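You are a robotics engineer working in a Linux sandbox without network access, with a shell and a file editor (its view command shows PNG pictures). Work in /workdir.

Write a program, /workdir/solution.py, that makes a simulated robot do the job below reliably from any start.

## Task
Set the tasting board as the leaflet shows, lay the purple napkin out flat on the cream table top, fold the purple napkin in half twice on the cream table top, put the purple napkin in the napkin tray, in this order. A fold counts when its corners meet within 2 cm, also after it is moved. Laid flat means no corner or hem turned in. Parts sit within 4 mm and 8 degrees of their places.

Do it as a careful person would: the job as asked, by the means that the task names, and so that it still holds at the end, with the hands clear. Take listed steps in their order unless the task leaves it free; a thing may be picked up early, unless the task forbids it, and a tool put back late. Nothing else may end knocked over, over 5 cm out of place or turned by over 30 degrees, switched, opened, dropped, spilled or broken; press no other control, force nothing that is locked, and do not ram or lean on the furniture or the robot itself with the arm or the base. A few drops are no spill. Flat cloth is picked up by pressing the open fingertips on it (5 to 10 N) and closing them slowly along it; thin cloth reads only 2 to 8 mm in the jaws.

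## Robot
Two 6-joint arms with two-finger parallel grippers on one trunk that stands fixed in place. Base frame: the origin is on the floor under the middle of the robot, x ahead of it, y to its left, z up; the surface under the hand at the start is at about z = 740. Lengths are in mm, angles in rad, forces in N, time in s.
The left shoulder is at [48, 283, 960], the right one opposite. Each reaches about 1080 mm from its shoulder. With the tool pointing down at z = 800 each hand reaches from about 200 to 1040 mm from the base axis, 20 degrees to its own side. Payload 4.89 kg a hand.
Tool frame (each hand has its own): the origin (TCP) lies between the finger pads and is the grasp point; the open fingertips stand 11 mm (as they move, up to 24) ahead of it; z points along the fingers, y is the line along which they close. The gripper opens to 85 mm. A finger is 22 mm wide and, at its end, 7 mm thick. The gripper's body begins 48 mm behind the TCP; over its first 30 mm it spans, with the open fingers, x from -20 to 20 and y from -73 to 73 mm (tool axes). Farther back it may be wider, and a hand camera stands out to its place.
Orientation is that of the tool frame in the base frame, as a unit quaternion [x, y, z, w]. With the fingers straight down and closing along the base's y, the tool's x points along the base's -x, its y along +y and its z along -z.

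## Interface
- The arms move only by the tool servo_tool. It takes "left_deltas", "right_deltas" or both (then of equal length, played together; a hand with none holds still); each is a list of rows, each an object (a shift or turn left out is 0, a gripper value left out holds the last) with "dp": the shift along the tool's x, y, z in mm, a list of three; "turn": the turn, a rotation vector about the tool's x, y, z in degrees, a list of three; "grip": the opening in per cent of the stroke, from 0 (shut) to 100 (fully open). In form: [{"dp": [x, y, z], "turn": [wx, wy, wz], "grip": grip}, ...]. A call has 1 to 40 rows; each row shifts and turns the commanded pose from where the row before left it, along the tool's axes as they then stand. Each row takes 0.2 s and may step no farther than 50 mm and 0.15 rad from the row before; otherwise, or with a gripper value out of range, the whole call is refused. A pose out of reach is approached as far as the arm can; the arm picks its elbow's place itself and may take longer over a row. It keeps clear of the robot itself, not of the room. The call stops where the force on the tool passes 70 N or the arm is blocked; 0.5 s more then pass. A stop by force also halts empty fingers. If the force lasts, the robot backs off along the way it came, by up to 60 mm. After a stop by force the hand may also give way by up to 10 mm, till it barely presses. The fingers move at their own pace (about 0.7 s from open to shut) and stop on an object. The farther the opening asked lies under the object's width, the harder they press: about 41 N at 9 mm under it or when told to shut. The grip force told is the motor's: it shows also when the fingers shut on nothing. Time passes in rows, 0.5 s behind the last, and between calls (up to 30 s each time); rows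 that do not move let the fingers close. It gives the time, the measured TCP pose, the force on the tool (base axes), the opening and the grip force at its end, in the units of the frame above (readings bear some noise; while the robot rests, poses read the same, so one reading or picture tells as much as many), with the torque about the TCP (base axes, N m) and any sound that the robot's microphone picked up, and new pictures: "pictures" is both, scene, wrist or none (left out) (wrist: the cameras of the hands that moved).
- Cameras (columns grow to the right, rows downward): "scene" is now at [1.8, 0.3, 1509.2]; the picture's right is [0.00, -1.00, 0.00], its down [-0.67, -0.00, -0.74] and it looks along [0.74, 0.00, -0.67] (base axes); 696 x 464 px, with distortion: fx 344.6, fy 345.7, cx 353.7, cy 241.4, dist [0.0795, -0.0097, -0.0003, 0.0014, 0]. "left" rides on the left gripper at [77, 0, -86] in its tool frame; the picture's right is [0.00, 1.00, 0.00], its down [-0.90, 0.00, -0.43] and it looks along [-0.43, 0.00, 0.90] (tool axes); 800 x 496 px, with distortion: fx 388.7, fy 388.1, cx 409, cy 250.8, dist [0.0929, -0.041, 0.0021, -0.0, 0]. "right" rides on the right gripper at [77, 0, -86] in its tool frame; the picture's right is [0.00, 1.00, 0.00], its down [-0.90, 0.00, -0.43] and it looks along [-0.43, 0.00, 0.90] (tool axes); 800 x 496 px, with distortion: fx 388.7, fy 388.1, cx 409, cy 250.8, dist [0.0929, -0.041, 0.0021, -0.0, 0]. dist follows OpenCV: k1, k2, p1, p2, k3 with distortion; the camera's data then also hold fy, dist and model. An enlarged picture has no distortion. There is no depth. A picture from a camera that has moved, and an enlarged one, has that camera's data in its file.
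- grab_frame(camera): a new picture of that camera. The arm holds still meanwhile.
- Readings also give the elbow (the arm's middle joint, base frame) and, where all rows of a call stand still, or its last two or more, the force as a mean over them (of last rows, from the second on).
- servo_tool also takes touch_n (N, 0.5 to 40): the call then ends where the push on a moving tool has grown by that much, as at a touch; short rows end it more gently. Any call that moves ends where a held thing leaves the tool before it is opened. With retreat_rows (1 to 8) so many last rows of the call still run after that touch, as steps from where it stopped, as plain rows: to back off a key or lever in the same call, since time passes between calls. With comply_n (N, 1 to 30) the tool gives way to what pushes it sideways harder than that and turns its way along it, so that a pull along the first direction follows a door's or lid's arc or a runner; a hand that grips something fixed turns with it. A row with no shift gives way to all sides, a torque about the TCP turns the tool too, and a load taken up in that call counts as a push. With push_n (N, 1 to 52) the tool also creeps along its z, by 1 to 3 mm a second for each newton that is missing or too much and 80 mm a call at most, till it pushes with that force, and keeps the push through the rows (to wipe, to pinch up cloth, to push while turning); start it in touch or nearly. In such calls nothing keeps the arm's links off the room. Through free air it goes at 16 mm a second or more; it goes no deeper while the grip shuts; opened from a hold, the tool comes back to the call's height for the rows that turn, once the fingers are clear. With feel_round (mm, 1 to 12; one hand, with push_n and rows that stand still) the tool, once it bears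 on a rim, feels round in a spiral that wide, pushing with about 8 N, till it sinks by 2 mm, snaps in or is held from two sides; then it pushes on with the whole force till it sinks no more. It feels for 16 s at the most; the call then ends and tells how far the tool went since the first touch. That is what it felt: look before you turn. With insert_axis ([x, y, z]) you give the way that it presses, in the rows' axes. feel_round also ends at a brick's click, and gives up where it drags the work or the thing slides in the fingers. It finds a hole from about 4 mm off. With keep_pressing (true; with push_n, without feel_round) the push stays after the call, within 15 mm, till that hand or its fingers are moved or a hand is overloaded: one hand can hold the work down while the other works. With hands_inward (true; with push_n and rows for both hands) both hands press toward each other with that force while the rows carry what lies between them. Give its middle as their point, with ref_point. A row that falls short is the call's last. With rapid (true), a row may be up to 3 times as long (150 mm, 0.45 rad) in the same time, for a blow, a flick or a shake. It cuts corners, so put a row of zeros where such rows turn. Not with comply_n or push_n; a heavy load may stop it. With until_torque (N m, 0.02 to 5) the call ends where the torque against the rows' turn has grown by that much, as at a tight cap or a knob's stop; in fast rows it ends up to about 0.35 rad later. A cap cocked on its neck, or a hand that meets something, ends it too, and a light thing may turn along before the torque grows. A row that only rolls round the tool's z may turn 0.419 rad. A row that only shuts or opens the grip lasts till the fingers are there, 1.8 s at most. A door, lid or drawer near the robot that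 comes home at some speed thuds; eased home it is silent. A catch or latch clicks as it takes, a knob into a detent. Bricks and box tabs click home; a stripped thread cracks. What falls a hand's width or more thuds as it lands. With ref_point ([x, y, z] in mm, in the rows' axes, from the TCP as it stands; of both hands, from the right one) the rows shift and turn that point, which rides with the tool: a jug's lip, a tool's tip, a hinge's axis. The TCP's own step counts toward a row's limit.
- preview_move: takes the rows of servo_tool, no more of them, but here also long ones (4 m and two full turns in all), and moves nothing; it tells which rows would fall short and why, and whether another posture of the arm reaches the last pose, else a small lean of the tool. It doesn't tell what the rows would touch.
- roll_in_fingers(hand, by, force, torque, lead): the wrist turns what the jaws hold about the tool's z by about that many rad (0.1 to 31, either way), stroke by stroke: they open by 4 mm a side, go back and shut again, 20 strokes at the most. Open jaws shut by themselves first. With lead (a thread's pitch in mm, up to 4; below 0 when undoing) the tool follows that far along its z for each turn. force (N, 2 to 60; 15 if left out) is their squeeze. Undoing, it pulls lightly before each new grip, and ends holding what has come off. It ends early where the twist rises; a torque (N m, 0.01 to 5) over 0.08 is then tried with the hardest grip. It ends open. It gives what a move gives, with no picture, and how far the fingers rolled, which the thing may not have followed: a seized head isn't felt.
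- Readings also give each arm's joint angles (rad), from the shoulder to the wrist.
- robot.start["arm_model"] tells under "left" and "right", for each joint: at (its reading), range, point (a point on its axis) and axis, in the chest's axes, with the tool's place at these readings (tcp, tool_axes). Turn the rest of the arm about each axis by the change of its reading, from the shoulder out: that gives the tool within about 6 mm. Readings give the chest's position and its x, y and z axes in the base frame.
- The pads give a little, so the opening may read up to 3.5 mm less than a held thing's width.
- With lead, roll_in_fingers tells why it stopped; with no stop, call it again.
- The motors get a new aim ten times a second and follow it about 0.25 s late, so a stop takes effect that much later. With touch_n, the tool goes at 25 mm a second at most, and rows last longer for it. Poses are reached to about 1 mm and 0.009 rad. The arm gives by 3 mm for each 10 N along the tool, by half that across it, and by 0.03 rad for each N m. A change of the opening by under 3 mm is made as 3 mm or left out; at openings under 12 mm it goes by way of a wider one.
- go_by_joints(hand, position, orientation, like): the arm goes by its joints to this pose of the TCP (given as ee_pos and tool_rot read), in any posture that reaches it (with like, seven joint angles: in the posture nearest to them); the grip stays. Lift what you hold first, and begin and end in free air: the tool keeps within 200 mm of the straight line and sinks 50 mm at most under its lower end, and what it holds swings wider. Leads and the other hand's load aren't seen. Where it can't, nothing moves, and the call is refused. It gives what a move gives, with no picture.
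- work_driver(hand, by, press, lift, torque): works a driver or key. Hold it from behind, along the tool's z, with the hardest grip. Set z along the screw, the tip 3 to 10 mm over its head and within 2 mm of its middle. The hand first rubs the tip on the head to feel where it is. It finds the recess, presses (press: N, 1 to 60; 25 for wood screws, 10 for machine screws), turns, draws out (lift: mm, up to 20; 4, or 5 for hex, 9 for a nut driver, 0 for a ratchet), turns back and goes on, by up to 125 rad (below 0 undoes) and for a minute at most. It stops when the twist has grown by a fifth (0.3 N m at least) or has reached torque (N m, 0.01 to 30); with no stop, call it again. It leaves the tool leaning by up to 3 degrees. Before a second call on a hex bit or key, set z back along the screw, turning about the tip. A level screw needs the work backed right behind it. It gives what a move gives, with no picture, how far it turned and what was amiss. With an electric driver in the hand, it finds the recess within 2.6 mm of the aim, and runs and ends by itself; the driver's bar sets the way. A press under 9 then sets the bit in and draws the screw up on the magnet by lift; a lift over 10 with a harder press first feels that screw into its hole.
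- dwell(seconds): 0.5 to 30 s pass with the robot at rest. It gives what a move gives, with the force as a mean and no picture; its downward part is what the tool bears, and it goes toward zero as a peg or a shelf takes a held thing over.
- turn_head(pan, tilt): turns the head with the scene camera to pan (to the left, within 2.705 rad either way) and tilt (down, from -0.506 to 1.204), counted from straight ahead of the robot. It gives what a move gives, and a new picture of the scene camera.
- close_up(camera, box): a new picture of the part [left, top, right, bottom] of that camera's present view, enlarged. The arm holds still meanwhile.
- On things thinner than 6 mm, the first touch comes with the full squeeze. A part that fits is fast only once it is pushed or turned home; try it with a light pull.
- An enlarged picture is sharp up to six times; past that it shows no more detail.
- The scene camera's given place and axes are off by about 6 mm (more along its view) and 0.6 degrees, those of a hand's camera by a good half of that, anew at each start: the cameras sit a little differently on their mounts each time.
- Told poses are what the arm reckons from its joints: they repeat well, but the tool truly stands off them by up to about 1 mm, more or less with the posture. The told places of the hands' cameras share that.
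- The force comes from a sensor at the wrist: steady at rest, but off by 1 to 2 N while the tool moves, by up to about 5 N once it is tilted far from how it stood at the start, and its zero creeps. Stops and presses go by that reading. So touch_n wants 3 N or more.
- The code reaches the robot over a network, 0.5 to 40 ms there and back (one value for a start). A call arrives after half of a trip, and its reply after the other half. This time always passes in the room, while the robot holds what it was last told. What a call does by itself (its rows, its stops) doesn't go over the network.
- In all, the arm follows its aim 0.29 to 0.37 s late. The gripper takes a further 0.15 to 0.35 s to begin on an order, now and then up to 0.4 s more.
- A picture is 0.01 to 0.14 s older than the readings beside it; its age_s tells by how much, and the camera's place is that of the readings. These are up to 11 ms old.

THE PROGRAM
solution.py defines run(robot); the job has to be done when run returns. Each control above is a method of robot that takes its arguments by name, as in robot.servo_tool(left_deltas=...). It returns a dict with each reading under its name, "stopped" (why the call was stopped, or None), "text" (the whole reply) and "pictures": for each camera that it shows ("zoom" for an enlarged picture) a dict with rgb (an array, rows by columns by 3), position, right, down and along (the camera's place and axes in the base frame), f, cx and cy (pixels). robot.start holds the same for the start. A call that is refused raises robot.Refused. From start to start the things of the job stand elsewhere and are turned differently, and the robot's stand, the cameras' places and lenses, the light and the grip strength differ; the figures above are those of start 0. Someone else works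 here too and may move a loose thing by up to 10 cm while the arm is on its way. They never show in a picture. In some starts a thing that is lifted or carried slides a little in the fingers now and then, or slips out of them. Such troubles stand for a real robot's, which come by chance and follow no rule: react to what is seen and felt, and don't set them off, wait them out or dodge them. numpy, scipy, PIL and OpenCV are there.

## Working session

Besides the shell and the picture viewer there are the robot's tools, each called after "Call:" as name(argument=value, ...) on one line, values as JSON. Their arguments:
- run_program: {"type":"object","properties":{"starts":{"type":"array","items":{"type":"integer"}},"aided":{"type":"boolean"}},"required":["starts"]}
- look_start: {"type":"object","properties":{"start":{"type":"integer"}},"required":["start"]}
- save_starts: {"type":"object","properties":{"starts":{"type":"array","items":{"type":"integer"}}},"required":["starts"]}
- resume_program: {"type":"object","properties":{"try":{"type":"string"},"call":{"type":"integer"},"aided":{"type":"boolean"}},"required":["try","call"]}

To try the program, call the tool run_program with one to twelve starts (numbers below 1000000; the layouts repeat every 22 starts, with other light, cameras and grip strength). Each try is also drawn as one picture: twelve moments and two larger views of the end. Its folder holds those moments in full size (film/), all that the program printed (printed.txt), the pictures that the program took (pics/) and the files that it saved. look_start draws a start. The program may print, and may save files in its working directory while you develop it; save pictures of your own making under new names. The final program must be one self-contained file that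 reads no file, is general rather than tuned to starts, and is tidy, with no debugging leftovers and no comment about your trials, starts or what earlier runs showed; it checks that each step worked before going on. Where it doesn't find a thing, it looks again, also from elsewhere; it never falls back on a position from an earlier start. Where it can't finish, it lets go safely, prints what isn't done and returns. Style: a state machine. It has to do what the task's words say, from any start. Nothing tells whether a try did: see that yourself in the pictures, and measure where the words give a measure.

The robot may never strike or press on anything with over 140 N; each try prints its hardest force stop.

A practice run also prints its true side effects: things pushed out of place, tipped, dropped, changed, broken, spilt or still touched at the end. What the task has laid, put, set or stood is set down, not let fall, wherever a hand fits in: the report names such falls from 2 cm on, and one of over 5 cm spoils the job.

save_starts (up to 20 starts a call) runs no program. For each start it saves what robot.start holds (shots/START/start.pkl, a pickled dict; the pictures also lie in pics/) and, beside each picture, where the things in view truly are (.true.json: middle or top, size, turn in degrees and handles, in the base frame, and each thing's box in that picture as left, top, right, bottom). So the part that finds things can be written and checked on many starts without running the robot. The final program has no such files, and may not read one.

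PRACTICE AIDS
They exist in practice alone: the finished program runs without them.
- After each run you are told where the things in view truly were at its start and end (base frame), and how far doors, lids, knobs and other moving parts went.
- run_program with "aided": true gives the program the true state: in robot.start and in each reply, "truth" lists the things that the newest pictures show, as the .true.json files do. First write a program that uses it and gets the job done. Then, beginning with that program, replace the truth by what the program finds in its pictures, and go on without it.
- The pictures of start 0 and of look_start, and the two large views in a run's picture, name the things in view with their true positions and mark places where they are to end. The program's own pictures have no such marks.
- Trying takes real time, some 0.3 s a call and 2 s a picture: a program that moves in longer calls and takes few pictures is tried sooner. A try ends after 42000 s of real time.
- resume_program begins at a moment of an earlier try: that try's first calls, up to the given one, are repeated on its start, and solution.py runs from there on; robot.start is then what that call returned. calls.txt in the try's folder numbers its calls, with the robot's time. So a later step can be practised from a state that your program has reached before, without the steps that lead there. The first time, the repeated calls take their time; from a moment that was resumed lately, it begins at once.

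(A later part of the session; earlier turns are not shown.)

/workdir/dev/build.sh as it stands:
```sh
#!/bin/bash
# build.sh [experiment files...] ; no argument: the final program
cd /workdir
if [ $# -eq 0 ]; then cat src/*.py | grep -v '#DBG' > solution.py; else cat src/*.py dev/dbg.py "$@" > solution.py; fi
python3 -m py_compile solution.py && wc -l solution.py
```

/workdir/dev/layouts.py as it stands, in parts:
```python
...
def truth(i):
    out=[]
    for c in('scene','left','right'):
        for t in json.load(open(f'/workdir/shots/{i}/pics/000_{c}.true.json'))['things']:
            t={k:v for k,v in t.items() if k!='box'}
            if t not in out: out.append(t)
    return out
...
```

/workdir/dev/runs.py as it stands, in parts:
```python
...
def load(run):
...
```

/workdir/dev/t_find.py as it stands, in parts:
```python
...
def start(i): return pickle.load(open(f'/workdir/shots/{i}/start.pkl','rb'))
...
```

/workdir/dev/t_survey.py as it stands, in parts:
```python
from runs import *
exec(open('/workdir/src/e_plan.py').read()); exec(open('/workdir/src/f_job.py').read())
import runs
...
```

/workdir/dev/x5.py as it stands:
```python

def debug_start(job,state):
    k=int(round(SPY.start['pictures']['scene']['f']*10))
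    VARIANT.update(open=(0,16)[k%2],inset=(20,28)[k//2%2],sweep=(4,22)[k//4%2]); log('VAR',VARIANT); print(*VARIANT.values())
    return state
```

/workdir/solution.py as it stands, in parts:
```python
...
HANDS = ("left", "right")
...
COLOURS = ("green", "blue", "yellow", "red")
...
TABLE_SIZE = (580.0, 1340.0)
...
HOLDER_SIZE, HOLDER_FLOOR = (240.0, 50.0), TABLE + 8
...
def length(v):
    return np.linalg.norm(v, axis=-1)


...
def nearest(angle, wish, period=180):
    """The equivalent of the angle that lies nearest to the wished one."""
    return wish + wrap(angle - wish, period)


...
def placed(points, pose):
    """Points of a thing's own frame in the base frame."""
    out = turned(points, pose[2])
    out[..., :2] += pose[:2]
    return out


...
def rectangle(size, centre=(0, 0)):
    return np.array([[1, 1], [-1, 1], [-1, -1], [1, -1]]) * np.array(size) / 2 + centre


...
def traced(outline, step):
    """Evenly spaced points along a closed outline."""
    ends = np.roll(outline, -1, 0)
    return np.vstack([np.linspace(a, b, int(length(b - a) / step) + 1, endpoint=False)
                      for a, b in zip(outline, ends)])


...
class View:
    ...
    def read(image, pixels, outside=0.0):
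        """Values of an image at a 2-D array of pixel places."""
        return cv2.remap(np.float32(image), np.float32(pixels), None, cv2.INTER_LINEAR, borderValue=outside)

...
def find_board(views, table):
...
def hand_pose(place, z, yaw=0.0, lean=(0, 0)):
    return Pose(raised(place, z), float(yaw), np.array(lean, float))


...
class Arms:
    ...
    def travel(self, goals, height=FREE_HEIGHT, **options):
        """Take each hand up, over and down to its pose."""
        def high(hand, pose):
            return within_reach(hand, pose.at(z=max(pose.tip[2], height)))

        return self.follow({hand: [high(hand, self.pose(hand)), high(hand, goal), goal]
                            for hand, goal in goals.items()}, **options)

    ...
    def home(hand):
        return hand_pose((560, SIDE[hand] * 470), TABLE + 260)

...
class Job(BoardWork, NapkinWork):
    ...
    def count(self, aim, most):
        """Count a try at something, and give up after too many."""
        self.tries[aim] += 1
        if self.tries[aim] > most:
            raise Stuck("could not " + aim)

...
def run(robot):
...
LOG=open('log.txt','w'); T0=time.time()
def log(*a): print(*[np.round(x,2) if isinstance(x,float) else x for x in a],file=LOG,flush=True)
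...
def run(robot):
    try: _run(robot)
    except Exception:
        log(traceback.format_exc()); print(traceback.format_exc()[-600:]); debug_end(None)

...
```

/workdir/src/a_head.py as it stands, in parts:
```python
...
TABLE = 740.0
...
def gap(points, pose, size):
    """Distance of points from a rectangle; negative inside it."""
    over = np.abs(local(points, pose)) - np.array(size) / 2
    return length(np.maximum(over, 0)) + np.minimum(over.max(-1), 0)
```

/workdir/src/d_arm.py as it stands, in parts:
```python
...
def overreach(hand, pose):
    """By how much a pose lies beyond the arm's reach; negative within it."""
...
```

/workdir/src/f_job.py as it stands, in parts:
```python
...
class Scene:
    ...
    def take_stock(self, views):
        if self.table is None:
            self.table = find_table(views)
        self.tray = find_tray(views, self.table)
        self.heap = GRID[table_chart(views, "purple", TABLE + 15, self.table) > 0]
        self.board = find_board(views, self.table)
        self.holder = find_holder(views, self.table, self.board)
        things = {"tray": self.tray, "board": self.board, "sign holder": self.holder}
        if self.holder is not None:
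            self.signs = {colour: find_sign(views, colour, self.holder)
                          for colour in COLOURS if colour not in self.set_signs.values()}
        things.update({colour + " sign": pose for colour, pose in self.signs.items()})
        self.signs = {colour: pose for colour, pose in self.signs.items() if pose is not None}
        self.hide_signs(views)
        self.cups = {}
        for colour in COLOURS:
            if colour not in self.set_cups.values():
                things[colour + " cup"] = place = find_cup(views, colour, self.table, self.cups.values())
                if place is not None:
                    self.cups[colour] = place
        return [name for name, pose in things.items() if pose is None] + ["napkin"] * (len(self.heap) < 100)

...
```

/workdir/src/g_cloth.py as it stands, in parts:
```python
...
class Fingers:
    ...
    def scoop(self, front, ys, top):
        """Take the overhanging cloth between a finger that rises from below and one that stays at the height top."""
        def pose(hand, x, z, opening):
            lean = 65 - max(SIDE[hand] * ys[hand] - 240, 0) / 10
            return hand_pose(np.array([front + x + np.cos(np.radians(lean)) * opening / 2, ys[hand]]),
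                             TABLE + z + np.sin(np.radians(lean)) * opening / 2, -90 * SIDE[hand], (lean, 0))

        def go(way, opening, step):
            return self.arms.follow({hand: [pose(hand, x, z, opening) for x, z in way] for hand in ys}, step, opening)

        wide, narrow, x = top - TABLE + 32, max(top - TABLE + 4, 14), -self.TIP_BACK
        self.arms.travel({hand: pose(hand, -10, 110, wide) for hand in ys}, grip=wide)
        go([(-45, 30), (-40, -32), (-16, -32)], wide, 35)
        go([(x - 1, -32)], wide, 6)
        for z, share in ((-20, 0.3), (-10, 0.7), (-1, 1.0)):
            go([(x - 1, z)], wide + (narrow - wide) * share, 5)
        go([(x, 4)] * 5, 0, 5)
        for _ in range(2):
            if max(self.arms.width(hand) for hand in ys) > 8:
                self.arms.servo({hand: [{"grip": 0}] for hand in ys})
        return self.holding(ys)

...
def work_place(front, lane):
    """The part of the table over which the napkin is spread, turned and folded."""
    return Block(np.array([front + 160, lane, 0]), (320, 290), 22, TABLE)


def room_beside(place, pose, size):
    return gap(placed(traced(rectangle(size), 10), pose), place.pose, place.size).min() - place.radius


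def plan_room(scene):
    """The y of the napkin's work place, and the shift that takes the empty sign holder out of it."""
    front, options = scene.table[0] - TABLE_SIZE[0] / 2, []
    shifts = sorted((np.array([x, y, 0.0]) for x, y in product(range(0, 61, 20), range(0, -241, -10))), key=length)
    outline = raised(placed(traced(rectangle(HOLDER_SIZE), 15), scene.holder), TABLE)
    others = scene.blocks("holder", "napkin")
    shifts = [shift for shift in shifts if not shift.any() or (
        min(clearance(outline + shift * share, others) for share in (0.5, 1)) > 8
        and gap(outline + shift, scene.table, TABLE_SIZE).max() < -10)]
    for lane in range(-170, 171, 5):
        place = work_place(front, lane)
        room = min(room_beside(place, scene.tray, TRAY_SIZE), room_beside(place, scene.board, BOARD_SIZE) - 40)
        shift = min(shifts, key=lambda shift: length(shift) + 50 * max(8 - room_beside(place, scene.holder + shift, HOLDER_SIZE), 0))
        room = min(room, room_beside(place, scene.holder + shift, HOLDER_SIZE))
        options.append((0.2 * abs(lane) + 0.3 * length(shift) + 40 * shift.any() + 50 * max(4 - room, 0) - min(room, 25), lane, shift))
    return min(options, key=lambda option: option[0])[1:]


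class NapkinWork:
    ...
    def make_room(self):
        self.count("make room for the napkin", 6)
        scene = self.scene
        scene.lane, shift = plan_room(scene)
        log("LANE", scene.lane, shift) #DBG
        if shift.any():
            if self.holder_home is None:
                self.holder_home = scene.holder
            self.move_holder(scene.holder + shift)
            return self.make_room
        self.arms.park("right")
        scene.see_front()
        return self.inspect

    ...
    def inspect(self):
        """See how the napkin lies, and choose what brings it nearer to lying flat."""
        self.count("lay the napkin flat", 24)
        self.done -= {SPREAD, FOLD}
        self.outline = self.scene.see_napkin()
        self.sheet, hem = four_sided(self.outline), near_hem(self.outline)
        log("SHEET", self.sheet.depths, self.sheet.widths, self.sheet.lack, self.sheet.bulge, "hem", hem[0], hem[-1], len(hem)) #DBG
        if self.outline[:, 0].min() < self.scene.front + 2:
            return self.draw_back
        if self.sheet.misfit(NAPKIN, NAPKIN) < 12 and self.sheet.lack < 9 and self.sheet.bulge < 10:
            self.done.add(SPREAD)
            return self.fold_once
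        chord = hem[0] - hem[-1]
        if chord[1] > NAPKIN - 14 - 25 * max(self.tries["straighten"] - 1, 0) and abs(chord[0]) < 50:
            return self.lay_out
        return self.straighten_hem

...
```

```bash
cd /workdir; cat > dev/ed.py <<'E'
def sub(f,a,b,n=1):
    f='/workdir/'+f; s=open(f).read(); assert a in s,(f,a); open(f,'w').write(s.replace(a,b,n))
def between(f,a,b,new):
    f='/workdir/'+f; s=open(f).read(); i=s.index(a); j=s.index(b,i) if b else len(s); open(f,'w').write(s[:i]+new+s[j:])
E
cd dev; python3 - <<'E'
from ed import *
sub('src/g_cloth.py','go([(-45, 30), (-40, -32), (-16, -32)], wide, 35)','go([(-52, 30), (-48, -32), (-16, -32)], wide, 35)')
sub('src/g_cloth.py','        if shift.any():\n','        if shift.any() and room_beside(work_place(scene.table[0] - TABLE_SIZE[0] / 2, scene.lane), scene.holder, HOLDER_SIZE) < 2:\n')
sub('src/g_cloth.py','self.count("lay the napkin flat", 24)','self.count("lay the napkin flat", 10)')
sub('src/f_job.py','''        self.board = find_board(views, self.table)
''','''        board = find_board(views, self.table)
        if board is not None and self.set_signs and self.board is not None:
            board[2] = nearest(board[2], self.board[2])
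        self.board = board
''')
E
cat > mock.py <<'E'
"""dry run: kinematic robot, synthetic sights"""
import sys,pickle,os
os.chdir('/tmp'); exec(open('/workdir/solution.py').read())
from runs import load,pic
import layouts
class Robot:
    class Refused(Exception): pass
    def __init__(s):
        s.start=pickle.load(open('/workdir/shots/17/start.pkl','rb')); s.L=dict(s.start); s.t=0; s.worst=-99
    def servo_tool(s,**k):
        L=s.L=dict(s.L,stopped=None,text='',pictures={})
        for h in HANDS:
            for r in k.get(h+'_deltas',[]):
                R=Rotation.from_quat(L[h+'_tool_rot']); dp=np.array(r.get('dp',[0,0,0.])); tn=np.radians(r.get('turn',[0,0,0.]))
                assert length(dp)<=50 and length(tn)<=.15,(dp,tn)
                L[h+'_ee_pos']=np.array(L[h+'_ee_pos'])+R.apply(dp); L[h+'_tool_rot']=(R*Rotation.from_rotvec(tn)).as_quat()
                if 'grip' in r:
                    assert 0<=r['grip']<=100; L[h+'_grip_width']=max(r['grip']*.85,HOLD[0]); L[h+'_grasp_force']=30*(r['grip']*.85<HOLD[0])
                    if abs(r['grip']*.85-43)<.1: L[h+'_grip_width']=47; L[h+'_grasp_force']=20
            if h+'_deltas' in k: assert 1<=len(k[h+'_deltas'])<=40
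        s.t+=.5+.2*max(len(k.get(h+'_deltas',[])) for h in HANDS); L['time_s']=s.t
        if 'pictures' in k: L['pictures']=s.start['pictures']
        return L
    def grab_frame(s,camera): return dict(s.L,pictures=s.start['pictures'])
HOLD=[5]
T=layouts.truth(4); P=lambda n:[np.r_[t['centre'][:2],t['yaw']].astype(float) for t in T if t['name']==n and 'centre' in t]
def rectout(c,s,yaw=0): return traced(placed(rectangle(s),np.r_[c,yaw]),1)
def sights(job):
    s=job.scene; l=lambda:s.lane
    o=traced(np.array([[830,l()+60],[680,l()+110],[640,l()],[690,l()-90],[820,l()-50.]]),1); yield o
    yield traced(np.array([[780,l()+60],[597,l()+143],[597,l()-143],[780,l()-50.]]),1)
    yield rectout((700,l()),(290,290)); yield rectout((730,l()),(290,290),2); yield rectout((695,l()),(286,290))
    yield rectout((765,l()),(145,290)); yield rectout((733,l()),(290,145)); yield rectout((693,l()),(290,145)); yield rectout((765,l()),(145,145)); yield rectout((615,l()),(145,145)); yield rectout(s.tray[:2],(145,145),s.tray[2])
def debug_start(job,state):
    s=job.scene; s.table=np.array([860,-100,0.]); s.tray=P('napkin tray')[0]; s.holder=P('sign holder')[0]; s.board=np.array([642,-600,-90.]); s.heap=rectout((780,-30),(150,150))
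    s.cups={c:np.array([700.+60*i,-330]) for i,c in enumerate(COLOURS)}; s.signs={c:np.r_[placed((60*i-90,0),s.holder),s.holder[2]] for i,c in enumerate(COLOURS)}
    job.orders=[COLOURS,COLOURS]; g=sights(job)
    for n in 'see_board see_sign see_cup see_tray survey'.split(): setattr(s,n,lambda *a:True)
    def sh(h): HOLD[0]=16; return True
    def sf(): s.front=570.; HOLD[0]=2
    s.see_holder=sh; s.see_front=sf; s.see_napkin=lambda *a:(job.arms.travel({'left':hand_pose((655,s.lane),1100),'right':job.arms.home('right')},grip=85),next(g))[1]
    return job.next_on_board
def debug_hands(t): pass
r=Robot(); run(r); print(r.t); LOG.close(); os.system("grep -v '^ #' /tmp/log.txt | cut -c1-150 | uniq | tail -%s"%(sys.argv[1] if sys.argv[1:] else 50))
E
cd ..; dev/build.sh dev/x5.py; cd dev; PYTHONPATH=/workdir/dev python3 mock.py 48
```

```text
1782 solution.pyTraceback (most recent call last):
  File "/workdir/dev/mock.py", line 3, in <module>
    os.chdir('/tmp'); exec(open('/workdir/solution.py').read())
                      ~~~~^^^^^^^^^^^^^^^^^^^^^^^^^^^^^^^^^^^^^
  File "<string>", line 8, in <module>
ModuleNotFoundError: No module named 'cv2'
```

```bash
cd /workdir/dev; echo $PYTHONPATH; python3 mock.py 48
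```

```text
SIGN stand -4.0 way [ 7.5 -7.5] sunk 13.0 off [0. 0.]
STATE next_on_board
STATE set_cup
CUP short -4.0
STATE next_on_board
STATE set_cup
CUP short -4.0
STATE next_on_board
STATE set_cup
CUP short -4.0
STATE next_on_board
STATE set_cup
CUP short -4.0
STATE next_on_board
STATE check_board
STATE make_room
LANE -70 [ 60. -10.   0.]
STATE make_room
LANE -70 [0. 0. 0.]
STATE inspect
SHEET [158.1 186.8] [110.5 117. ] 0.0 72.8 hem [680.  40.] [ 690. -160.] 222
STATE straighten_hem
STATE inspect
SHEET [200.9 205.3] [110. 286.] 0.0 1.0 hem [597.  73.] [ 597. -213.] 288
STATE lay_out
STATE inspect
SHEET [290. 290.] [290. 290.] 0.0 0.9 hem [555.  75.] [ 555. -215.] 292
STATE draw_back
STATE inspect
SHEET [290. 290.] [290. 290.] 0.0 1.0 hem [580.   69.9] [ 590.1 -220. ] 292
STATE fold_once
EDGE [-37.  -0.] -2.0
EDGE [-0. -0.] -0.0
STRIP [145. 145.] [290. 290.] 0.0 0.99
STATE turn_strip
TURNED [290. 290.] [145. 145.] 0.0 0.99
STATE fold_again
EDGE [-40.   0.] 0.0
EDGE [-0.  0.] 0.0
QUARTER [145. 145.] [145. 145.] 0.0 0.99
STATE stow
EDGE [-150.5    0. ] 0.0
EDGE [-0.5  0. ] 0.0
TRAY True [828. 239. -73.]
STATE check_tray
STOWED [145. 145.] [145. 145.] 0.0 0.99 [-0.  0.] -32.5
STATE tidy_up
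END 2.38
All done.
419.3999999999997
```

```bash
cd /workdir/dev; python3 - <<'E'
from ed import *
sub('src/g_cloth.py','''        and gap(outline + shift, scene.table, TABLE_SIZE).max() < -10)]''','''        and gap(outline + shift, scene.table, TABLE_SIZE).max() < -10
        and overreach("right", hand_pose(scene.holder + shift, TABLE + 45)) < -15)]''')
E
cd ..; dev/build.sh dev/x5.py; cd dev; python3 mock.py 2
```

```text
1783 solution.py
STATE tidy_up
END 2.16
All done.
419.3999999999997
```

Call:
run_program(starts=[0,221,24,47,70,94,271,31,142,168,191,41], aided=true)

```text
start 0: the program ran to its end; ended at 227 s after 143 calls; force stops 0; side effects: none; picture: runs/023_start0/film.png
truly, at the start (base frame, mm): tasting board middle [964.0, 82.0, 751.0], turned -86.0 degrees; tasting cup middle [692.0, -174.0, 759.0], turned 87.0 degrees; name sign middle [779.0, -337.0, 778.0], turned -91.0 degrees; tasting cup middle [911.0, -376.0, 759.0], turned 99.0 degrees; name sign middle [778.0, -397.0, 778.0], turned -91.0 degrees; tasting cup middle [782.0, -113.0, 759.0], turned -113.0 degrees; name sign middle [781.0, -217.0, 778.0], turned -91.0 degrees; tasting cup middle [672.0, -400.0, 759.0], turned -98.0 degrees; name sign middle [780.0, -277.0, 778.0], turned -91.0 degrees; purple napkin middle [735.0, 0.0, 759.0], its own corners [[830.0, 10.0, 741.0], [753.0, -41.0, 741.0], [618.0, -38.0, 741.0], [683.0, 93.0, 741.0]], 25% lying open; cream table top top [860.0, 0.0, 740.0], turned -90.0 degrees; napkin tray top [733.0, 373.0, 745.0], turned -105.0 degrees; napkin tray middle [733.0, 373.0, 750.0], turned -105.0 degrees; sign holder middle [780.0, -307.0, 748.0], turned -91.0 degrees
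truly, at the end (base frame, mm): tasting board middle [644.0, -500.0, 751.0], turned -91.0 degrees; tasting cup middle [692.0, -174.0, 759.0], turned 87.0 degrees; name sign middle [679.0, -390.0, 782.0], turned -91.0 degrees; tasting cup middle [911.0, -376.0, 759.0], turned 99.0 degrees; name sign middle [681.0, -464.0, 782.0], turned -91.0 degrees; tasting cup middle [782.0, -113.0, 759.0], turned -113.0 degrees; name sign middle [781.0, -217.0, 778.0], turned -91.0 degrees; tasting cup middle [670.0, -285.0, 759.0], turned -99.0 degrees; name sign middle [780.0, -277.0, 778.0], turned -91.0 degrees; purple napkin middle [735.0, 0.0, 759.0], its own corners [[830.0, 10.0, 741.0], [753.0, -41.0, 741.0], [618.0, -38.0, 741.0], [683.0, 93.0, 741.0]], 25% lying open; cream table top top [860.0, 0.0, 740.0], turned -90.0 degrees; napkin tray top [733.0, 373.0, 745.0], turned -105.0 degrees; napkin tray middle [733.0, 373.0, 750.0], turned -105.0 degrees; sign holder middle [779.0, -307.0, 748.0], turned -91.0 degrees
0 9 28 22 0
Stopped: a sign does not go into its slot
Not done: set the tasting board; lay the napkin flat; fold the napkin twice; put the napkin in the tray

start 221: the program ran to its end; ended at 442 s after 242 calls; force stops 0; side effects: none; picture: runs/023_start221/film.png
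truly, at the start (base frame, mm): tasting board middle [1029.0, -21.0, 751.0], turned 105.0 degrees; tasting cup middle [662.0, -340.0, 759.0], turned -173.0 degrees; name sign middle [883.0, -379.0, 778.0], turned -92.0 degrees; tasting cup middle [668.0, -421.0, 759.0], turned 156.0 degrees; name sign middle [881.0, -439.0, 778.0], turned -92.0 degrees; tasting cup middle [648.0, -235.0, 759.0], turned -85.0 degrees; name sign middle [886.0, -259.0, 778.0], turned -92.0 degrees; tasting cup middle [866.0, -125.0, 759.0], turned -130.0 degrees; name sign middle [884.0, -319.0, 778.0], turned -92.0 degrees; purple napkin middle [777.0, 8.0, 758.0], its own corners [[879.0, 35.0, 742.0], [839.0, -47.0, 741.0], [695.0, -86.0, 742.0], [753.0, 86.0, 741.0]], 31% lying open; cream table top top [860.0, 0.0, 740.0], turned -90.0 degrees; napkin tray top [895.0, 367.0, 745.0], turned -124.0 degrees; sign holder middle [884.0, -349.0, 748.0], turned -92.0 degrees
truly, at the end (base frame, mm): tasting board middle [751.0, -491.0, 751.0], turned 80.0 degrees; tasting cup middle [744.0, -601.0, 771.0], turned -155.0 degrees; name sign middle [699.0, -593.0, 782.0], turned 80.0 degrees; tasting cup middle [757.0, -531.0, 771.0], turned 146.0 degrees; name sign middle [712.0, -522.0, 782.0], turned 80.0 degrees; tasting cup middle [769.0, -458.0, 771.0], turned -95.0 degrees; name sign middle [725.0, -448.0, 782.0], turned 80.0 degrees; tasting cup middle [784.0, -385.0, 771.0], turned -140.0 degrees; name sign middle [738.0, -377.0, 782.0], turned 80.0 degrees; purple napkin middle [777.0, 8.0, 758.0], its own corners [[879.0, 35.0, 742.0], [839.0, -47.0, 741.0], [695.0, -86.0, 742.0], [753.0, 86.0, 741.0]], 31% lying open; cream table top top [860.0, 0.0, 740.0], turned -90.0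 degrees; napkin tray top [895.0, 367.0, 745.0], turned -124.0 degrees; sign holder middle [885.0, -349.0, 748.0], turned -92.0 degrees; napkin tray middle [895.0, 367.0, 750.0], turned -124.0 degrees
16 9 28 22 0
Stopped: not found: board
Not done: set the tasting board; lay the napkin flat; fold the napkin twice; put the napkin in the tray

start 24: the program ran to its end; ended at 228 s after 143 calls; force stops 0; side effects: none; picture: runs/023_start24/film.png
truly, at the start (base frame, mm): tasting board middle [1052.0, 94.0, 751.0], turned -93.0 degrees; tasting cup middle [873.0, -14.0, 759.0], turned -152.0 degrees; name sign middle [890.0, -222.0, 778.0], turned -89.0 degrees; tasting cup middle [673.0, -46.0, 759.0], turned 126.0 degrees; name sign middle [891.0, -282.0, 778.0], turned -89.0 degrees; tasting cup middle [786.0, -93.0, 759.0], turned -19.0 degrees; name sign middle [889.0, -102.0, 778.0], turned -89.0 degrees; tasting cup middle [773.0, -185.0, 759.0], turned 141.0 degrees; name sign middle [889.0, -162.0, 778.0], turned -89.0 degrees; purple napkin middle [727.0, 98.0, 757.0], its own corners [[817.0, 158.0, 753.0], [791.0, 76.0, 741.0], [691.0, -29.0, 747.0], [646.0, 185.0, 741.0]], 35% lying open; cream table top top [860.0, 100.0, 740.0], turned -90.0 degrees; napkin tray top [823.0, 453.0, 745.0], turned -124.0 degrees; napkin tray middle [823.0, 453.0, 750.0], turned -124.0 degrees; sign holder middle [890.0, -192.0, 748.0], turned -89.0 degrees
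truly, at the end (base frame, mm): tasting board middle [644.0, -400.0, 751.0], turned -90.0 degrees; tasting cup middle [873.0, -14.0, 759.0], turned -152.0 degrees; name sign middle [676.0, -289.0, 782.0], turned -91.0 degrees; tasting cup middle [673.0, -46.0, 759.0], turned 126.0 degrees; name sign middle [677.0, -363.0, 782.0], turned -90.0 degrees; tasting cup middle [786.0, -93.0, 759.0], turned -19.0 degrees; name sign middle [889.0, -102.0, 778.0], turned -89.0 degrees; tasting cup middle [773.0, -185.0, 759.0], turned 141.0 degrees; name sign middle [889.0, -162.0, 778.0], turned -89.0 degrees; purple napkin middle [727.0, 98.0, 757.0], its own corners [[817.0, 158.0, 753.0], [791.0, 76.0, 741.0], [691.0, -29.0, 747.0], [646.0, 185.0, 741.0]], 35% lying open; cream table top top [860.0, 100.0, 740.0], turned -90.0 degrees; napkin tray top [823.0, 453.0, 745.0], turned -124.0 degrees; napkin tray middle [823.0, 453.0, 750.0], turned -124.0 degrees
16 9 20 4 0
Stopped: a sign does not go into its slot
Not done: set the tasting board; lay the napkin flat; fold the napkin twice; put the napkin in the tray

start 47: the program ran to its end; ended at 183 s after 125 calls; force stops 0; side effects: none; picture: runs/023_start47/film.png
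truly, at the start (base frame, mm): tasting board middle [1030.0, -213.0, 751.0], turned -118.0 degrees; tasting cup middle [659.0, -472.0, 759.0], turned -136.0 degrees; name sign middle [847.0, -300.0, 778.0], turned -86.0 degrees; tasting cup middle [637.0, -111.0, 759.0], turned 147.0 degrees; name sign middle [851.0, -360.0, 778.0], turned -86.0 degrees; tasting cup middle [713.0, -226.0, 759.0], turned -52.0 degrees; name sign middle [838.0, -180.0, 778.0], turned -86.0 degrees; tasting cup middle [752.0, -135.0, 759.0], turned 81.0 degrees; name sign middle [843.0, -240.0, 778.0], turned -86.0 degrees; purple napkin middle [746.0, 69.0, 755.0], its own corners [[863.0, 94.0, 741.0], [825.0, -7.0, 741.0], [693.0, -44.0, 742.0], [678.0, 194.0, 741.0]], 40% lying open; cream table top top [860.0, 0.0, 740.0], turned -90.0 degrees; napkin tray top [844.0, 321.0, 745.0], turned -116.0 degrees; sign holder middle [845.0, -270.0, 748.0], turned -86.0 degrees; napkin tray middle [844.0, 321.0, 750.0], turned -116.0 degrees
truly, at the end (base frame, mm): tasting board middle [755.0, -480.0, 751.0], turned -80.0 degrees; tasting cup middle [659.0, -472.0, 759.0], turned -136.0 degrees; name sign middle [768.0, -364.0, 782.0], turned -80.0 degrees; tasting cup middle [637.0, -111.0, 759.0], turned 147.0 degrees; name sign middle [785.0, -459.0, 782.0], turned -134.0 degrees; tasting cup middle [713.0, -226.0, 759.0], turned -52.0 degrees; name sign middle [838.0, -181.0, 778.0], turned -87.0 degrees; tasting cup middle [752.0, -135.0, 759.0], turned 81.0 degrees; name sign middle [841.0, -240.0, 778.0], turned -87.0 degrees; purple napkin middle [746.0, 69.0, 755.0], its own corners [[863.0, 94.0, 741.0], [825.0, -7.0, 741.0], [693.0, -44.0, 742.0], [678.0, 194.0, 741.0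]], 40% lying open; cream table top top [860.0, 0.0, 740.0], turned -90.0 degrees; napkin tray top [844.0, 321.0, 745.0], turned -116.0 degrees; napkin tray middle [844.0, 321.0, 750.0], turned -116.0 degrees; sign holder middle [843.0, -270.0, 748.0], turned -87.0 degrees
16 9 20 4 0
Stopped: a sign does not go into its slot
Not done: set the tasting board; lay the napkin flat; fold the napkin twice; put the napkin in the tray

start 70: the program ran to its end; ended at 726 s after 410 calls; force stops 0; side effects: none; picture: runs/023_start70/film.png
truly, at the start (base frame, mm): tasting board middle [1003.0, -290.0, 751.0], turned -88.0 degrees; tasting cup middle [716.0, -538.0, 759.0], turned 114.0 degrees; name sign middle [859.0, -330.0, 778.0], turned -103.0 degrees; tasting cup middle [652.0, -435.0, 759.0], turned -103.0 degrees; name sign middle [846.0, -388.0, 778.0], turned -103.0 degrees; tasting cup middle [658.0, -325.0, 759.0], turned 165.0 degrees; name sign middle [886.0, -213.0, 778.0], turned -103.0 degrees; tasting cup middle [774.0, -452.0, 759.0], turned -94.0 degrees; name sign middle [872.0, -271.0, 778.0], turned -103.0 degrees; purple napkin middle [786.0, -32.0, 755.0], its own corners [[884.0, -25.0, 741.0], [816.0, -87.0, 741.0], [703.0, -108.0, 742.0], [730.0, 69.0, 741.0]], 31% lying open; cream table top top [860.0, -100.0, 740.0], turned -90.0 degrees; napkin tray top [828.0, 239.0, 745.0], turned -73.0 degrees; napkin tray middle [828.0, 239.0, 750.0], turned -73.0 degrees; sign holder middle [866.0, -301.0, 748.0], turned -103.0 degrees
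truly, at the end (base frame, mm): tasting board middle [641.0, -600.0, 751.0], turned -89.0 degrees; tasting cup middle [628.0, -490.0, 771.0], turned 116.0 degrees; name sign middle [673.0, -489.0, 782.0], turned -90.0 degrees; tasting cup middle [629.0, -562.0, 771.0], turned -101.0 degrees; name sign middle [674.0, -563.0, 782.0], turned -90.0 degrees; tasting cup middle [630.0, -637.0, 771.0], turned 166.0 degrees; name sign middle [674.0, -638.0, 782.0], turned -90.0 degrees; tasting cup middle [631.0, -712.0, 771.0], turned -95.0 degrees; name sign middle [675.0, -711.0, 782.0], turned -90.0 degrees; purple napkin middle [786.0, -32.0, 755.0], its own corners [[884.0, -25.0, 741.0], [816.0, -87.0, 741.0], [703.0, -108.0, 742.0], [730.0, 69.0, 741.0]], 31% lying open; cream table top top [860.0, -100.0, 740.0], turned -90.0 degrees; napkin tray top [828.0, 239.0, 745.0], turned -73.0 degrees; sign holder middle [868.0, -301.0, 748.0], turned -103.0 degrees; napkin tray middle [828.0, 239.0, 750.0], turned -73.0 degrees
16 9 20 4 0
Stopped: not found: board
Not done: set the tasting board; lay the napkin flat; fold the napkin twice; put the napkin in the tray

start 94: the program ran to its end; ended at 471 s after 252 calls; force stops 0; side effects: none; picture: runs/023_start94/film.png
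truly, at the start (base frame, mm): tasting board middle [987.0, 12.0, 751.0], turned 108.0 degrees; tasting cup middle [649.0, -274.0, 759.0], turned -159.0 degrees; name sign middle [806.0, -292.0, 778.0], turned -102.0 degrees; tasting cup middle [935.0, -286.0, 759.0], turned 161.0 degrees; name sign middle [793.0, -351.0, 778.0], turned -102.0 degrees; tasting cup middle [785.0, -479.0, 759.0], turned -9.0 degrees; name sign middle [831.0, -175.0, 778.0], turned -102.0 degrees; tasting cup middle [675.0, -394.0, 759.0], turned -30.0 degrees; name sign middle [819.0, -234.0, 778.0], turned -102.0 degrees; purple napkin middle [777.0, 8.0, 758.0], its own corners [[879.0, 35.0, 742.0], [839.0, -47.0, 741.0], [695.0, -86.0, 742.0], [753.0, 86.0, 741.0]], 31% lying open; cream table top top [860.0, 0.0, 740.0], turned -90.0 degrees; napkin tray top [770.0, 266.0, 745.0], turned -88.0 degrees; napkin tray middle [770.0, 266.0, 750.0], turned -88.0 degrees; sign holder middle [812.0, -263.0, 748.0], turned -102.0 degrees
truly, at the end (base frame, mm): tasting board middle [641.0, -504.0, 751.0], turned 90.0 degrees; tasting cup middle [653.0, -616.0, 771.0], turned -159.0 degrees; name sign middle [608.0, -615.0, 782.0], turned 90.0 degrees; tasting cup middle [653.0, -541.0, 776.0], turned 162.0 degrees; name sign middle [607.0, -541.0, 782.0], turned 90.0 degrees; tasting cup middle [653.0, -469.0, 771.0], turned -11.0 degrees; name sign middle [609.0, -466.0, 782.0], turned 89.0 degrees; tasting cup middle [655.0, -393.0, 771.0], turned -34.0 degrees; name sign middle [608.0, -394.0, 782.0], turned 90.0 degrees; purple napkin middle [777.0, 8.0, 758.0], its own corners [[879.0, 35.0, 742.0], [839.0, -47.0, 741.0], [695.0, -86.0, 742.0], [753.0, 86.0, 741.0]], 31%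 lying open; cream table top top [860.0, 0.0, 740.0], turned -90.0 degrees; napkin tray top [770.0, 266.0, 745.0], turned -88.0 degrees; napkin tray middle [770.0, 266.0, 750.0], turned -88.0 degrees; sign holder middle [812.0, -263.0, 748.0], turned -102.0 degrees
16 9 20 4 0
Stopped: not found: board
Not done: set the tasting board; lay the napkin flat; fold the napkin twice; put the napkin in the tray

start 271: the program ran to its end; ended at 255 s after 165 calls; force stops 0; side effects: none; picture: runs/023_start271/film.png
truly, at the start (base frame, mm): tasting board middle [1024.0, -8.0, 751.0], turned -54.0 degrees; tasting cup middle [769.0, -105.0, 759.0], turned -159.0 degrees; name sign middle [847.0, -355.0, 778.0], turned -71.0 degrees; tasting cup middle [667.0, -350.0, 759.0], turned -86.0 degrees; name sign middle [866.0, -411.0, 778.0], turned -71.0 degrees; tasting cup middle [655.0, -147.0, 759.0], turned -9.0 degrees; name sign middle [808.0, -241.0, 778.0], turned -71.0 degrees; tasting cup middle [957.0, -247.0, 759.0], turned -99.0 degrees; name sign middle [827.0, -298.0, 778.0], turned -71.0 degrees; purple napkin middle [723.0, 50.0, 756.0], its own corners [[827.0, 63.0, 741.0], [764.0, 2.0, 741.0], [590.0, -2.0, 743.0], [734.0, 124.0, 741.0]], 30% lying open; cream table top top [860.0, 0.0, 740.0], turned -90.0 degrees; napkin tray top [836.0, 340.0, 745.0], turned -52.0 degrees; sign holder middle [837.0, -326.0, 748.0], turned -71.0 degrees
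truly, at the end (base frame, mm): tasting board middle [644.0, -500.0, 751.0], turned -91.0 degrees; tasting cup middle [769.0, -105.0, 759.0], turned -159.0 degrees; name sign middle [678.0, -389.0, 782.0], turned -91.0 degrees; tasting cup middle [668.0, -284.0, 759.0], turned -85.0 degrees; name sign middle [675.0, -463.0, 782.0], turned -91.0 degrees; tasting cup middle [655.0, -147.0, 759.0], turned -9.0 degrees; name sign middle [808.0, -241.0, 778.0], turned -71.0 degrees; tasting cup middle [957.0, -247.0, 759.0], turned -99.0 degrees; name sign middle [827.0, -298.0, 778.0], turned -71.0 degrees; purple napkin middle [723.0, 50.0, 756.0], its own corners [[827.0, 63.0, 741.0], [764.0, 2.0, 741.0], [590.0, -2.0, 743.0], [734.0, 124.0, 741.0]], 30% lying open; cream table top top [860.0, 0.0, 740.0], turned -90.0 degrees; napkin tray top [836.0, 340.0, 745.0], turned -52.0 degrees; napkin tray middle [836.0, 340.0, 750.0], turned -52.0 degrees; sign holder middle [837.0, -326.0, 748.0], turned -71.0 degrees
16 9 28 4 0
Stopped: a sign does not go into its slot
Not done: set the tasting board; lay the napkin flat; fold the napkin twice; put the napkin in the tray

start 31: the program ran to its end; ended at 603 s after 341 calls; force stops 0; side effects: none; picture: runs/023_start31/film.png
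truly, at the start (base frame, mm): tasting board middle [1016.0, -36.0, 751.0], turned -67.0 degrees; tasting cup middle [671.0, -293.0, 759.0], turned 175.0 degrees; name sign middle [852.0, -325.0, 778.0], turned -91.0 degrees; tasting cup middle [819.0, -491.0, 759.0], turned 145.0 degrees; name sign middle [851.0, -385.0, 778.0], turned -91.0 degrees; tasting cup middle [746.0, -106.0, 759.0], turned 21.0 degrees; name sign middle [853.0, -205.0, 778.0], turned -91.0 degrees; tasting cup middle [636.0, -205.0, 759.0], turned 145.0 degrees; name sign middle [852.0, -265.0, 778.0], turned -91.0 degrees; purple napkin middle [739.0, 30.0, 757.0], its own corners [[842.0, 32.0, 741.0], [804.0, -56.0, 741.0], [675.0, -64.0, 741.0], [722.0, 136.0, 741.0]], 33% lying open; cream table top top [860.0, 0.0, 740.0], turned -90.0 degrees; napkin tray top [896.0, 285.0, 745.0], turned -118.0 degrees; sign holder middle [852.0, -295.0, 748.0], turned -91.0 degrees; napkin tray middle [896.0, 285.0, 750.0], turned -118.0 degrees
truly, at the end (base frame, mm): tasting board middle [643.0, -504.0, 751.0], turned -90.0 degrees; tasting cup middle [632.0, -394.0, 771.0], turned 170.0 degrees; name sign middle [676.0, -393.0, 782.0], turned -90.0 degrees; tasting cup middle [631.0, -467.0, 771.0], turned 145.0 degrees; name sign middle [677.0, -467.0, 782.0], turned -90.0 degrees; tasting cup middle [630.0, -541.0, 771.0], turned -50.0 degrees; name sign middle [676.0, -541.0, 782.0], turned -90.0 degrees; tasting cup middle [631.0, -616.0, 771.0], turned 145.0 degrees; name sign middle [676.0, -615.0, 782.0], turned -90.0 degrees; purple napkin middle [739.0, 30.0, 757.0], its own corners [[842.0, 32.0, 741.0], [804.0, -56.0, 741.0], [675.0, -64.0, 741.0], [722.0, 136.0, 741.0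]], 33% lying open; cream table top top [860.0, 0.0, 740.0], turned -90.0 degrees; napkin tray top [896.0, 285.0, 745.0], turned -118.0 degrees; sign holder middle [851.0, -295.0, 748.0], turned -91.0 degrees
16 9 20 4 0
Stopped: not found: board
Not done: set the tasting board; lay the napkin flat; fold the napkin twice; put the napkin in the tray

start 142: the program ran to its end; ended at 473 s after 282 calls; force stops 0; side effects: none; picture: runs/023_start142/film.png
truly, at the start (base frame, mm): tasting board middle [1023.0, 138.0, 751.0], turned 54.0 degrees; tasting cup middle [692.0, -72.0, 759.0], turned 108.0 degrees; name sign middle [821.0, -128.0, 778.0], turned -101.0 degrees; tasting cup middle [827.0, -272.0, 759.0], turned -45.0 degrees; name sign middle [809.0, -187.0, 778.0], turned -101.0 degrees; tasting cup middle [742.0, -307.0, 759.0], turned 55.0 degrees; name sign middle [845.0, -10.0, 778.0], turned -101.0 degrees; tasting cup middle [630.0, -210.0, 759.0], turned -139.0 degrees; name sign middle [833.0, -69.0, 778.0], turned -101.0 degrees; purple napkin middle [740.0, 140.0, 757.0], its own corners [[829.0, 178.0, 742.0], [781.0, 100.0, 741.0], [634.0, 57.0, 748.0], [749.0, 230.0, 741.0]], 31% lying open; cream table top top [860.0, 100.0, 740.0], turned -90.0 degrees; napkin tray top [781.0, 441.0, 745.0], turned -99.0 degrees; sign holder middle [827.0, -98.0, 748.0], turned -101.0 degrees; napkin tray middle [781.0, 441.0, 750.0], turned -99.0 degrees
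truly, at the end (base frame, mm): tasting board middle [641.0, -404.0, 751.0], turned 90.0 degrees; tasting cup middle [654.0, -514.0, 771.0], turned 110.0 degrees; name sign middle [608.0, -515.0, 782.0], turned 90.0 degrees; tasting cup middle [654.0, -441.0, 775.0], turned -49.0 degrees; name sign middle [607.0, -441.0, 782.0], turned 90.0 degrees; tasting cup middle [654.0, -368.0, 771.0], turned 56.0 degrees; name sign middle [608.0, -367.0, 782.0], turned 90.0 degrees; tasting cup middle [654.0, -294.0, 771.0], turned -140.0 degrees; name sign middle [607.0, -293.0, 782.0], turned 90.0 degrees; purple napkin middle [740.0, 140.0, 757.0], its own corners [[829.0, 178.0, 742.0], [781.0, 100.0, 741.0], [634.0, 57.0, 748.0], [749.0, 230.0, 741.0]], 31% lying open; cream table top top [860.0, 100.0, 740.0], turned -90.0 degrees; napkin tray top [781.0, 441.0, 745.0], turned -99.0 degrees; napkin tray middle [781.0, 441.0, 750.0], turned -99.0 degrees
16 9 28 4 0
Stopped: not found: board
Not done: set the tasting board; lay the napkin flat; fold the napkin twice; put the napkin in the tray

start 168: the program ran to its end; ended at 379 s after 217 calls; force stops 0; side effects: none; picture: runs/023_start168/film.png
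truly, at the start (base frame, mm): tasting board middle [995.0, -43.0, 751.0], turned -85.0 degrees; tasting cup middle [822.0, -194.0, 759.0], turned 52.0 degrees; name sign middle [930.0, -371.0, 778.0], turned -85.0 degrees; tasting cup middle [743.0, -332.0, 759.0], turned -102.0 degrees; name sign middle [935.0, -431.0, 778.0], turned -85.0 degrees; tasting cup middle [609.0, -205.0, 759.0], turned -104.0 degrees; name sign middle [920.0, -251.0, 778.0], turned -85.0 degrees; tasting cup middle [601.0, -294.0, 759.0], turned -113.0 degrees; name sign middle [925.0, -311.0, 778.0], turned -85.0 degrees; purple napkin middle [717.0, 61.0, 756.0], its own corners [[819.0, 75.0, 742.0], [795.0, -12.0, 741.0], [583.0, 0.0, 742.0], [756.0, 127.0, 748.0]], 31% lying open; cream table top top [860.0, 0.0, 740.0], turned -90.0 degrees; napkin tray top [862.0, 334.0, 745.0], turned -128.0 degrees; sign holder middle [928.0, -341.0, 748.0], turned -85.0 degrees
truly, at the end (base frame, mm): tasting board middle [643.0, -504.0, 751.0], turned -90.0 degrees; tasting cup middle [630.0, -393.0, 771.0], turned 52.0 degrees; name sign middle [676.0, -392.0, 782.0], turned -90.0 degrees; tasting cup middle [631.0, -467.0, 771.0], turned -102.0 degrees; name sign middle [675.0, -467.0, 782.0], turned -90.0 degrees; tasting cup middle [630.0, -542.0, 771.0], turned -104.0 degrees; name sign middle [676.0, -541.0, 782.0], turned -90.0 degrees; tasting cup middle [631.0, -614.0, 771.0], turned -114.0 degrees; name sign middle [675.0, -615.0, 782.0], turned -90.0 degrees; purple napkin middle [717.0, 61.0, 756.0], its own corners [[819.0, 75.0, 742.0], [795.0, -12.0, 741.0], [583.0, 0.0, 742.0], [756.0, 127.0, 748.0]], 31% lying open; cream table top top [860.0, 0.0, 740.0], turned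 -90.0 degrees; napkin tray top [862.0, 334.0, 745.0], turned -128.0 degrees; napkin tray middle [862.0, 334.0, 750.0], turned -128.0 degrees
0 9 20 22 0
Stopped: not found: board
Not done: set the tasting board; lay the napkin flat; fold the napkin twice; put the napkin in the tray

start 191: the program ran to its end; ended at 145 s after 87 calls; force stops 0; side effects: none; picture: runs/023_start191/film.png
truly, at the start (base frame, mm): tasting board middle [1045.0, 36.0, 751.0], turned 64.0 degrees; tasting cup middle [754.0, -139.0, 759.0], turned 94.0 degrees; name sign middle [874.0, -248.0, 778.0], turned -98.0 degrees; tasting cup middle [809.0, -25.0, 759.0], turned -21.0 degrees; name sign middle [866.0, -307.0, 778.0], turned -98.0 degrees; tasting cup middle [692.0, -32.0, 759.0], turned 6.0 degrees; name sign middle [892.0, -129.0, 778.0], turned -98.0 degrees; tasting cup middle [623.0, -151.0, 759.0], turned -86.0 degrees; name sign middle [883.0, -189.0, 778.0], turned -98.0 degrees; purple napkin middle [744.0, 123.0, 757.0], its own corners [[837.0, 169.0, 741.0], [811.0, 80.0, 740.0], [713.0, 22.0, 749.0], [675.0, 204.0, 741.0]], 30% lying open; cream table top top [860.0, 100.0, 740.0], turned -90.0 degrees; napkin tray top [887.0, 339.0, 745.0], turned -86.0 degrees; sign holder middle [879.0, -218.0, 748.0], turned -98.0 degrees
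truly, at the end (base frame, mm): tasting board middle [919.0, 54.0, 751.0], turned 70.0 degrees; tasting cup middle [754.0, -139.0, 759.0], turned 94.0 degrees; name sign middle [849.0, -245.0, 778.0], turned -83.0 degrees; tasting cup middle [809.0, -25.0, 759.0], turned -21.0 degrees; name sign middle [856.0, -305.0, 778.0], turned -83.0 degrees; tasting cup middle [692.0, -32.0, 759.0], turned 6.0 degrees; name sign middle [830.0, -127.0, 778.0], turned -83.0 degrees; tasting cup middle [623.0, -151.0, 759.0], turned -86.0 degrees; name sign middle [842.0, -186.0, 778.0], turned -83.0 degrees; purple napkin middle [744.0, 123.0, 757.0], its own corners [[837.0, 169.0, 741.0], [811.0, 80.0, 740.0], [713.0, 22.0, 749.0], [675.0, 204.0, 741.0]], 30% lying open; cream table top top [860.0, 100.0, 740.0], turned -90.0 degrees; napkin tray top [887.0, 339.0, 745.0], turned -86.0 degrees; napkin tray middle [887.0, 339.0, 750.0], turned -86.0 degrees
0 9 20 4 0
Stopped: not found: blue sign
Not done: set the tasting board; lay the napkin flat; fold the napkin twice; put the napkin in the tray

start 41: the program ran to its end; ended at 446 s after 234 calls; force stops 0; side effects: none; picture: runs/023_start41/film.png
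truly, at the start (base frame, mm): tasting board middle [1013.0, 81.0, 751.0], turned 77.0 degrees; tasting cup middle [641.0, -87.0, 759.0], turned 6.0 degrees; name sign middle [910.0, -323.0, 778.0], turned -101.0 degrees; tasting cup middle [648.0, -347.0, 759.0], turned 148.0 degrees; name sign middle [899.0, -382.0, 778.0], turned -101.0 degrees; tasting cup middle [724.0, -169.0, 759.0], turned 164.0 degrees; name sign middle [932.0, -206.0, 778.0], turned -101.0 degrees; tasting cup middle [689.0, -477.0, 759.0], turned -98.0 degrees; name sign middle [921.0, -265.0, 778.0], turned -101.0 degrees; purple napkin middle [745.0, 53.0, 762.0], its own corners [[834.0, 43.0, 741.0], [758.0, -2.0, 741.0], [656.0, 9.0, 741.0], [704.0, 153.0, 741.0]], 23% lying open; cream table top top [860.0, 0.0, 740.0], turned -90.0 degrees; napkin tray top [742.0, 340.0, 745.0], turned -65.0 degrees; napkin tray middle [742.0, 340.0, 750.0], turned -65.0 degrees; sign holder middle [916.0, -294.0, 748.0], turned -101.0 degrees
truly, at the end (base frame, mm): tasting board middle [1013.0, 81.0, 751.0], turned 77.0 degrees; tasting cup middle [641.0, -87.0, 759.0], turned 6.0 degrees; name sign middle [910.0, -323.0, 778.0], turned -101.0 degrees; tasting cup middle [648.0, -347.0, 759.0], turned 148.0 degrees; name sign middle [899.0, -382.0, 778.0], turned -101.0 degrees; tasting cup middle [724.0, -169.0, 759.0], turned 164.0 degrees; name sign middle [932.0, -206.0, 778.0], turned -101.0 degrees; tasting cup middle [632.0, -477.0, 759.0], turned -98.0 degrees; name sign middle [921.0, -265.0, 778.0], turned -101.0 degrees; purple napkin middle [745.0, 53.0, 762.0], its own corners [[834.0, 43.0, 741.0], [758.0, -2.0, 741.0], [656.0, 9.0, 741.0], [704.0, 153.0, 741.0]], 23%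 lying open; cream table top top [860.0, 0.0, 740.0], turned -90.0 degrees; napkin tray top [742.0, 340.0, 745.0], turned -65.0 degrees; napkin tray middle [742.0, 340.0, 750.0], turned -65.0 degrees
16 9 28 4 0
Stopped: could not bring the board within reach
Not done: set the tasting board; lay the napkin flat; fold the napkin twice; put the napkin in the tray
```

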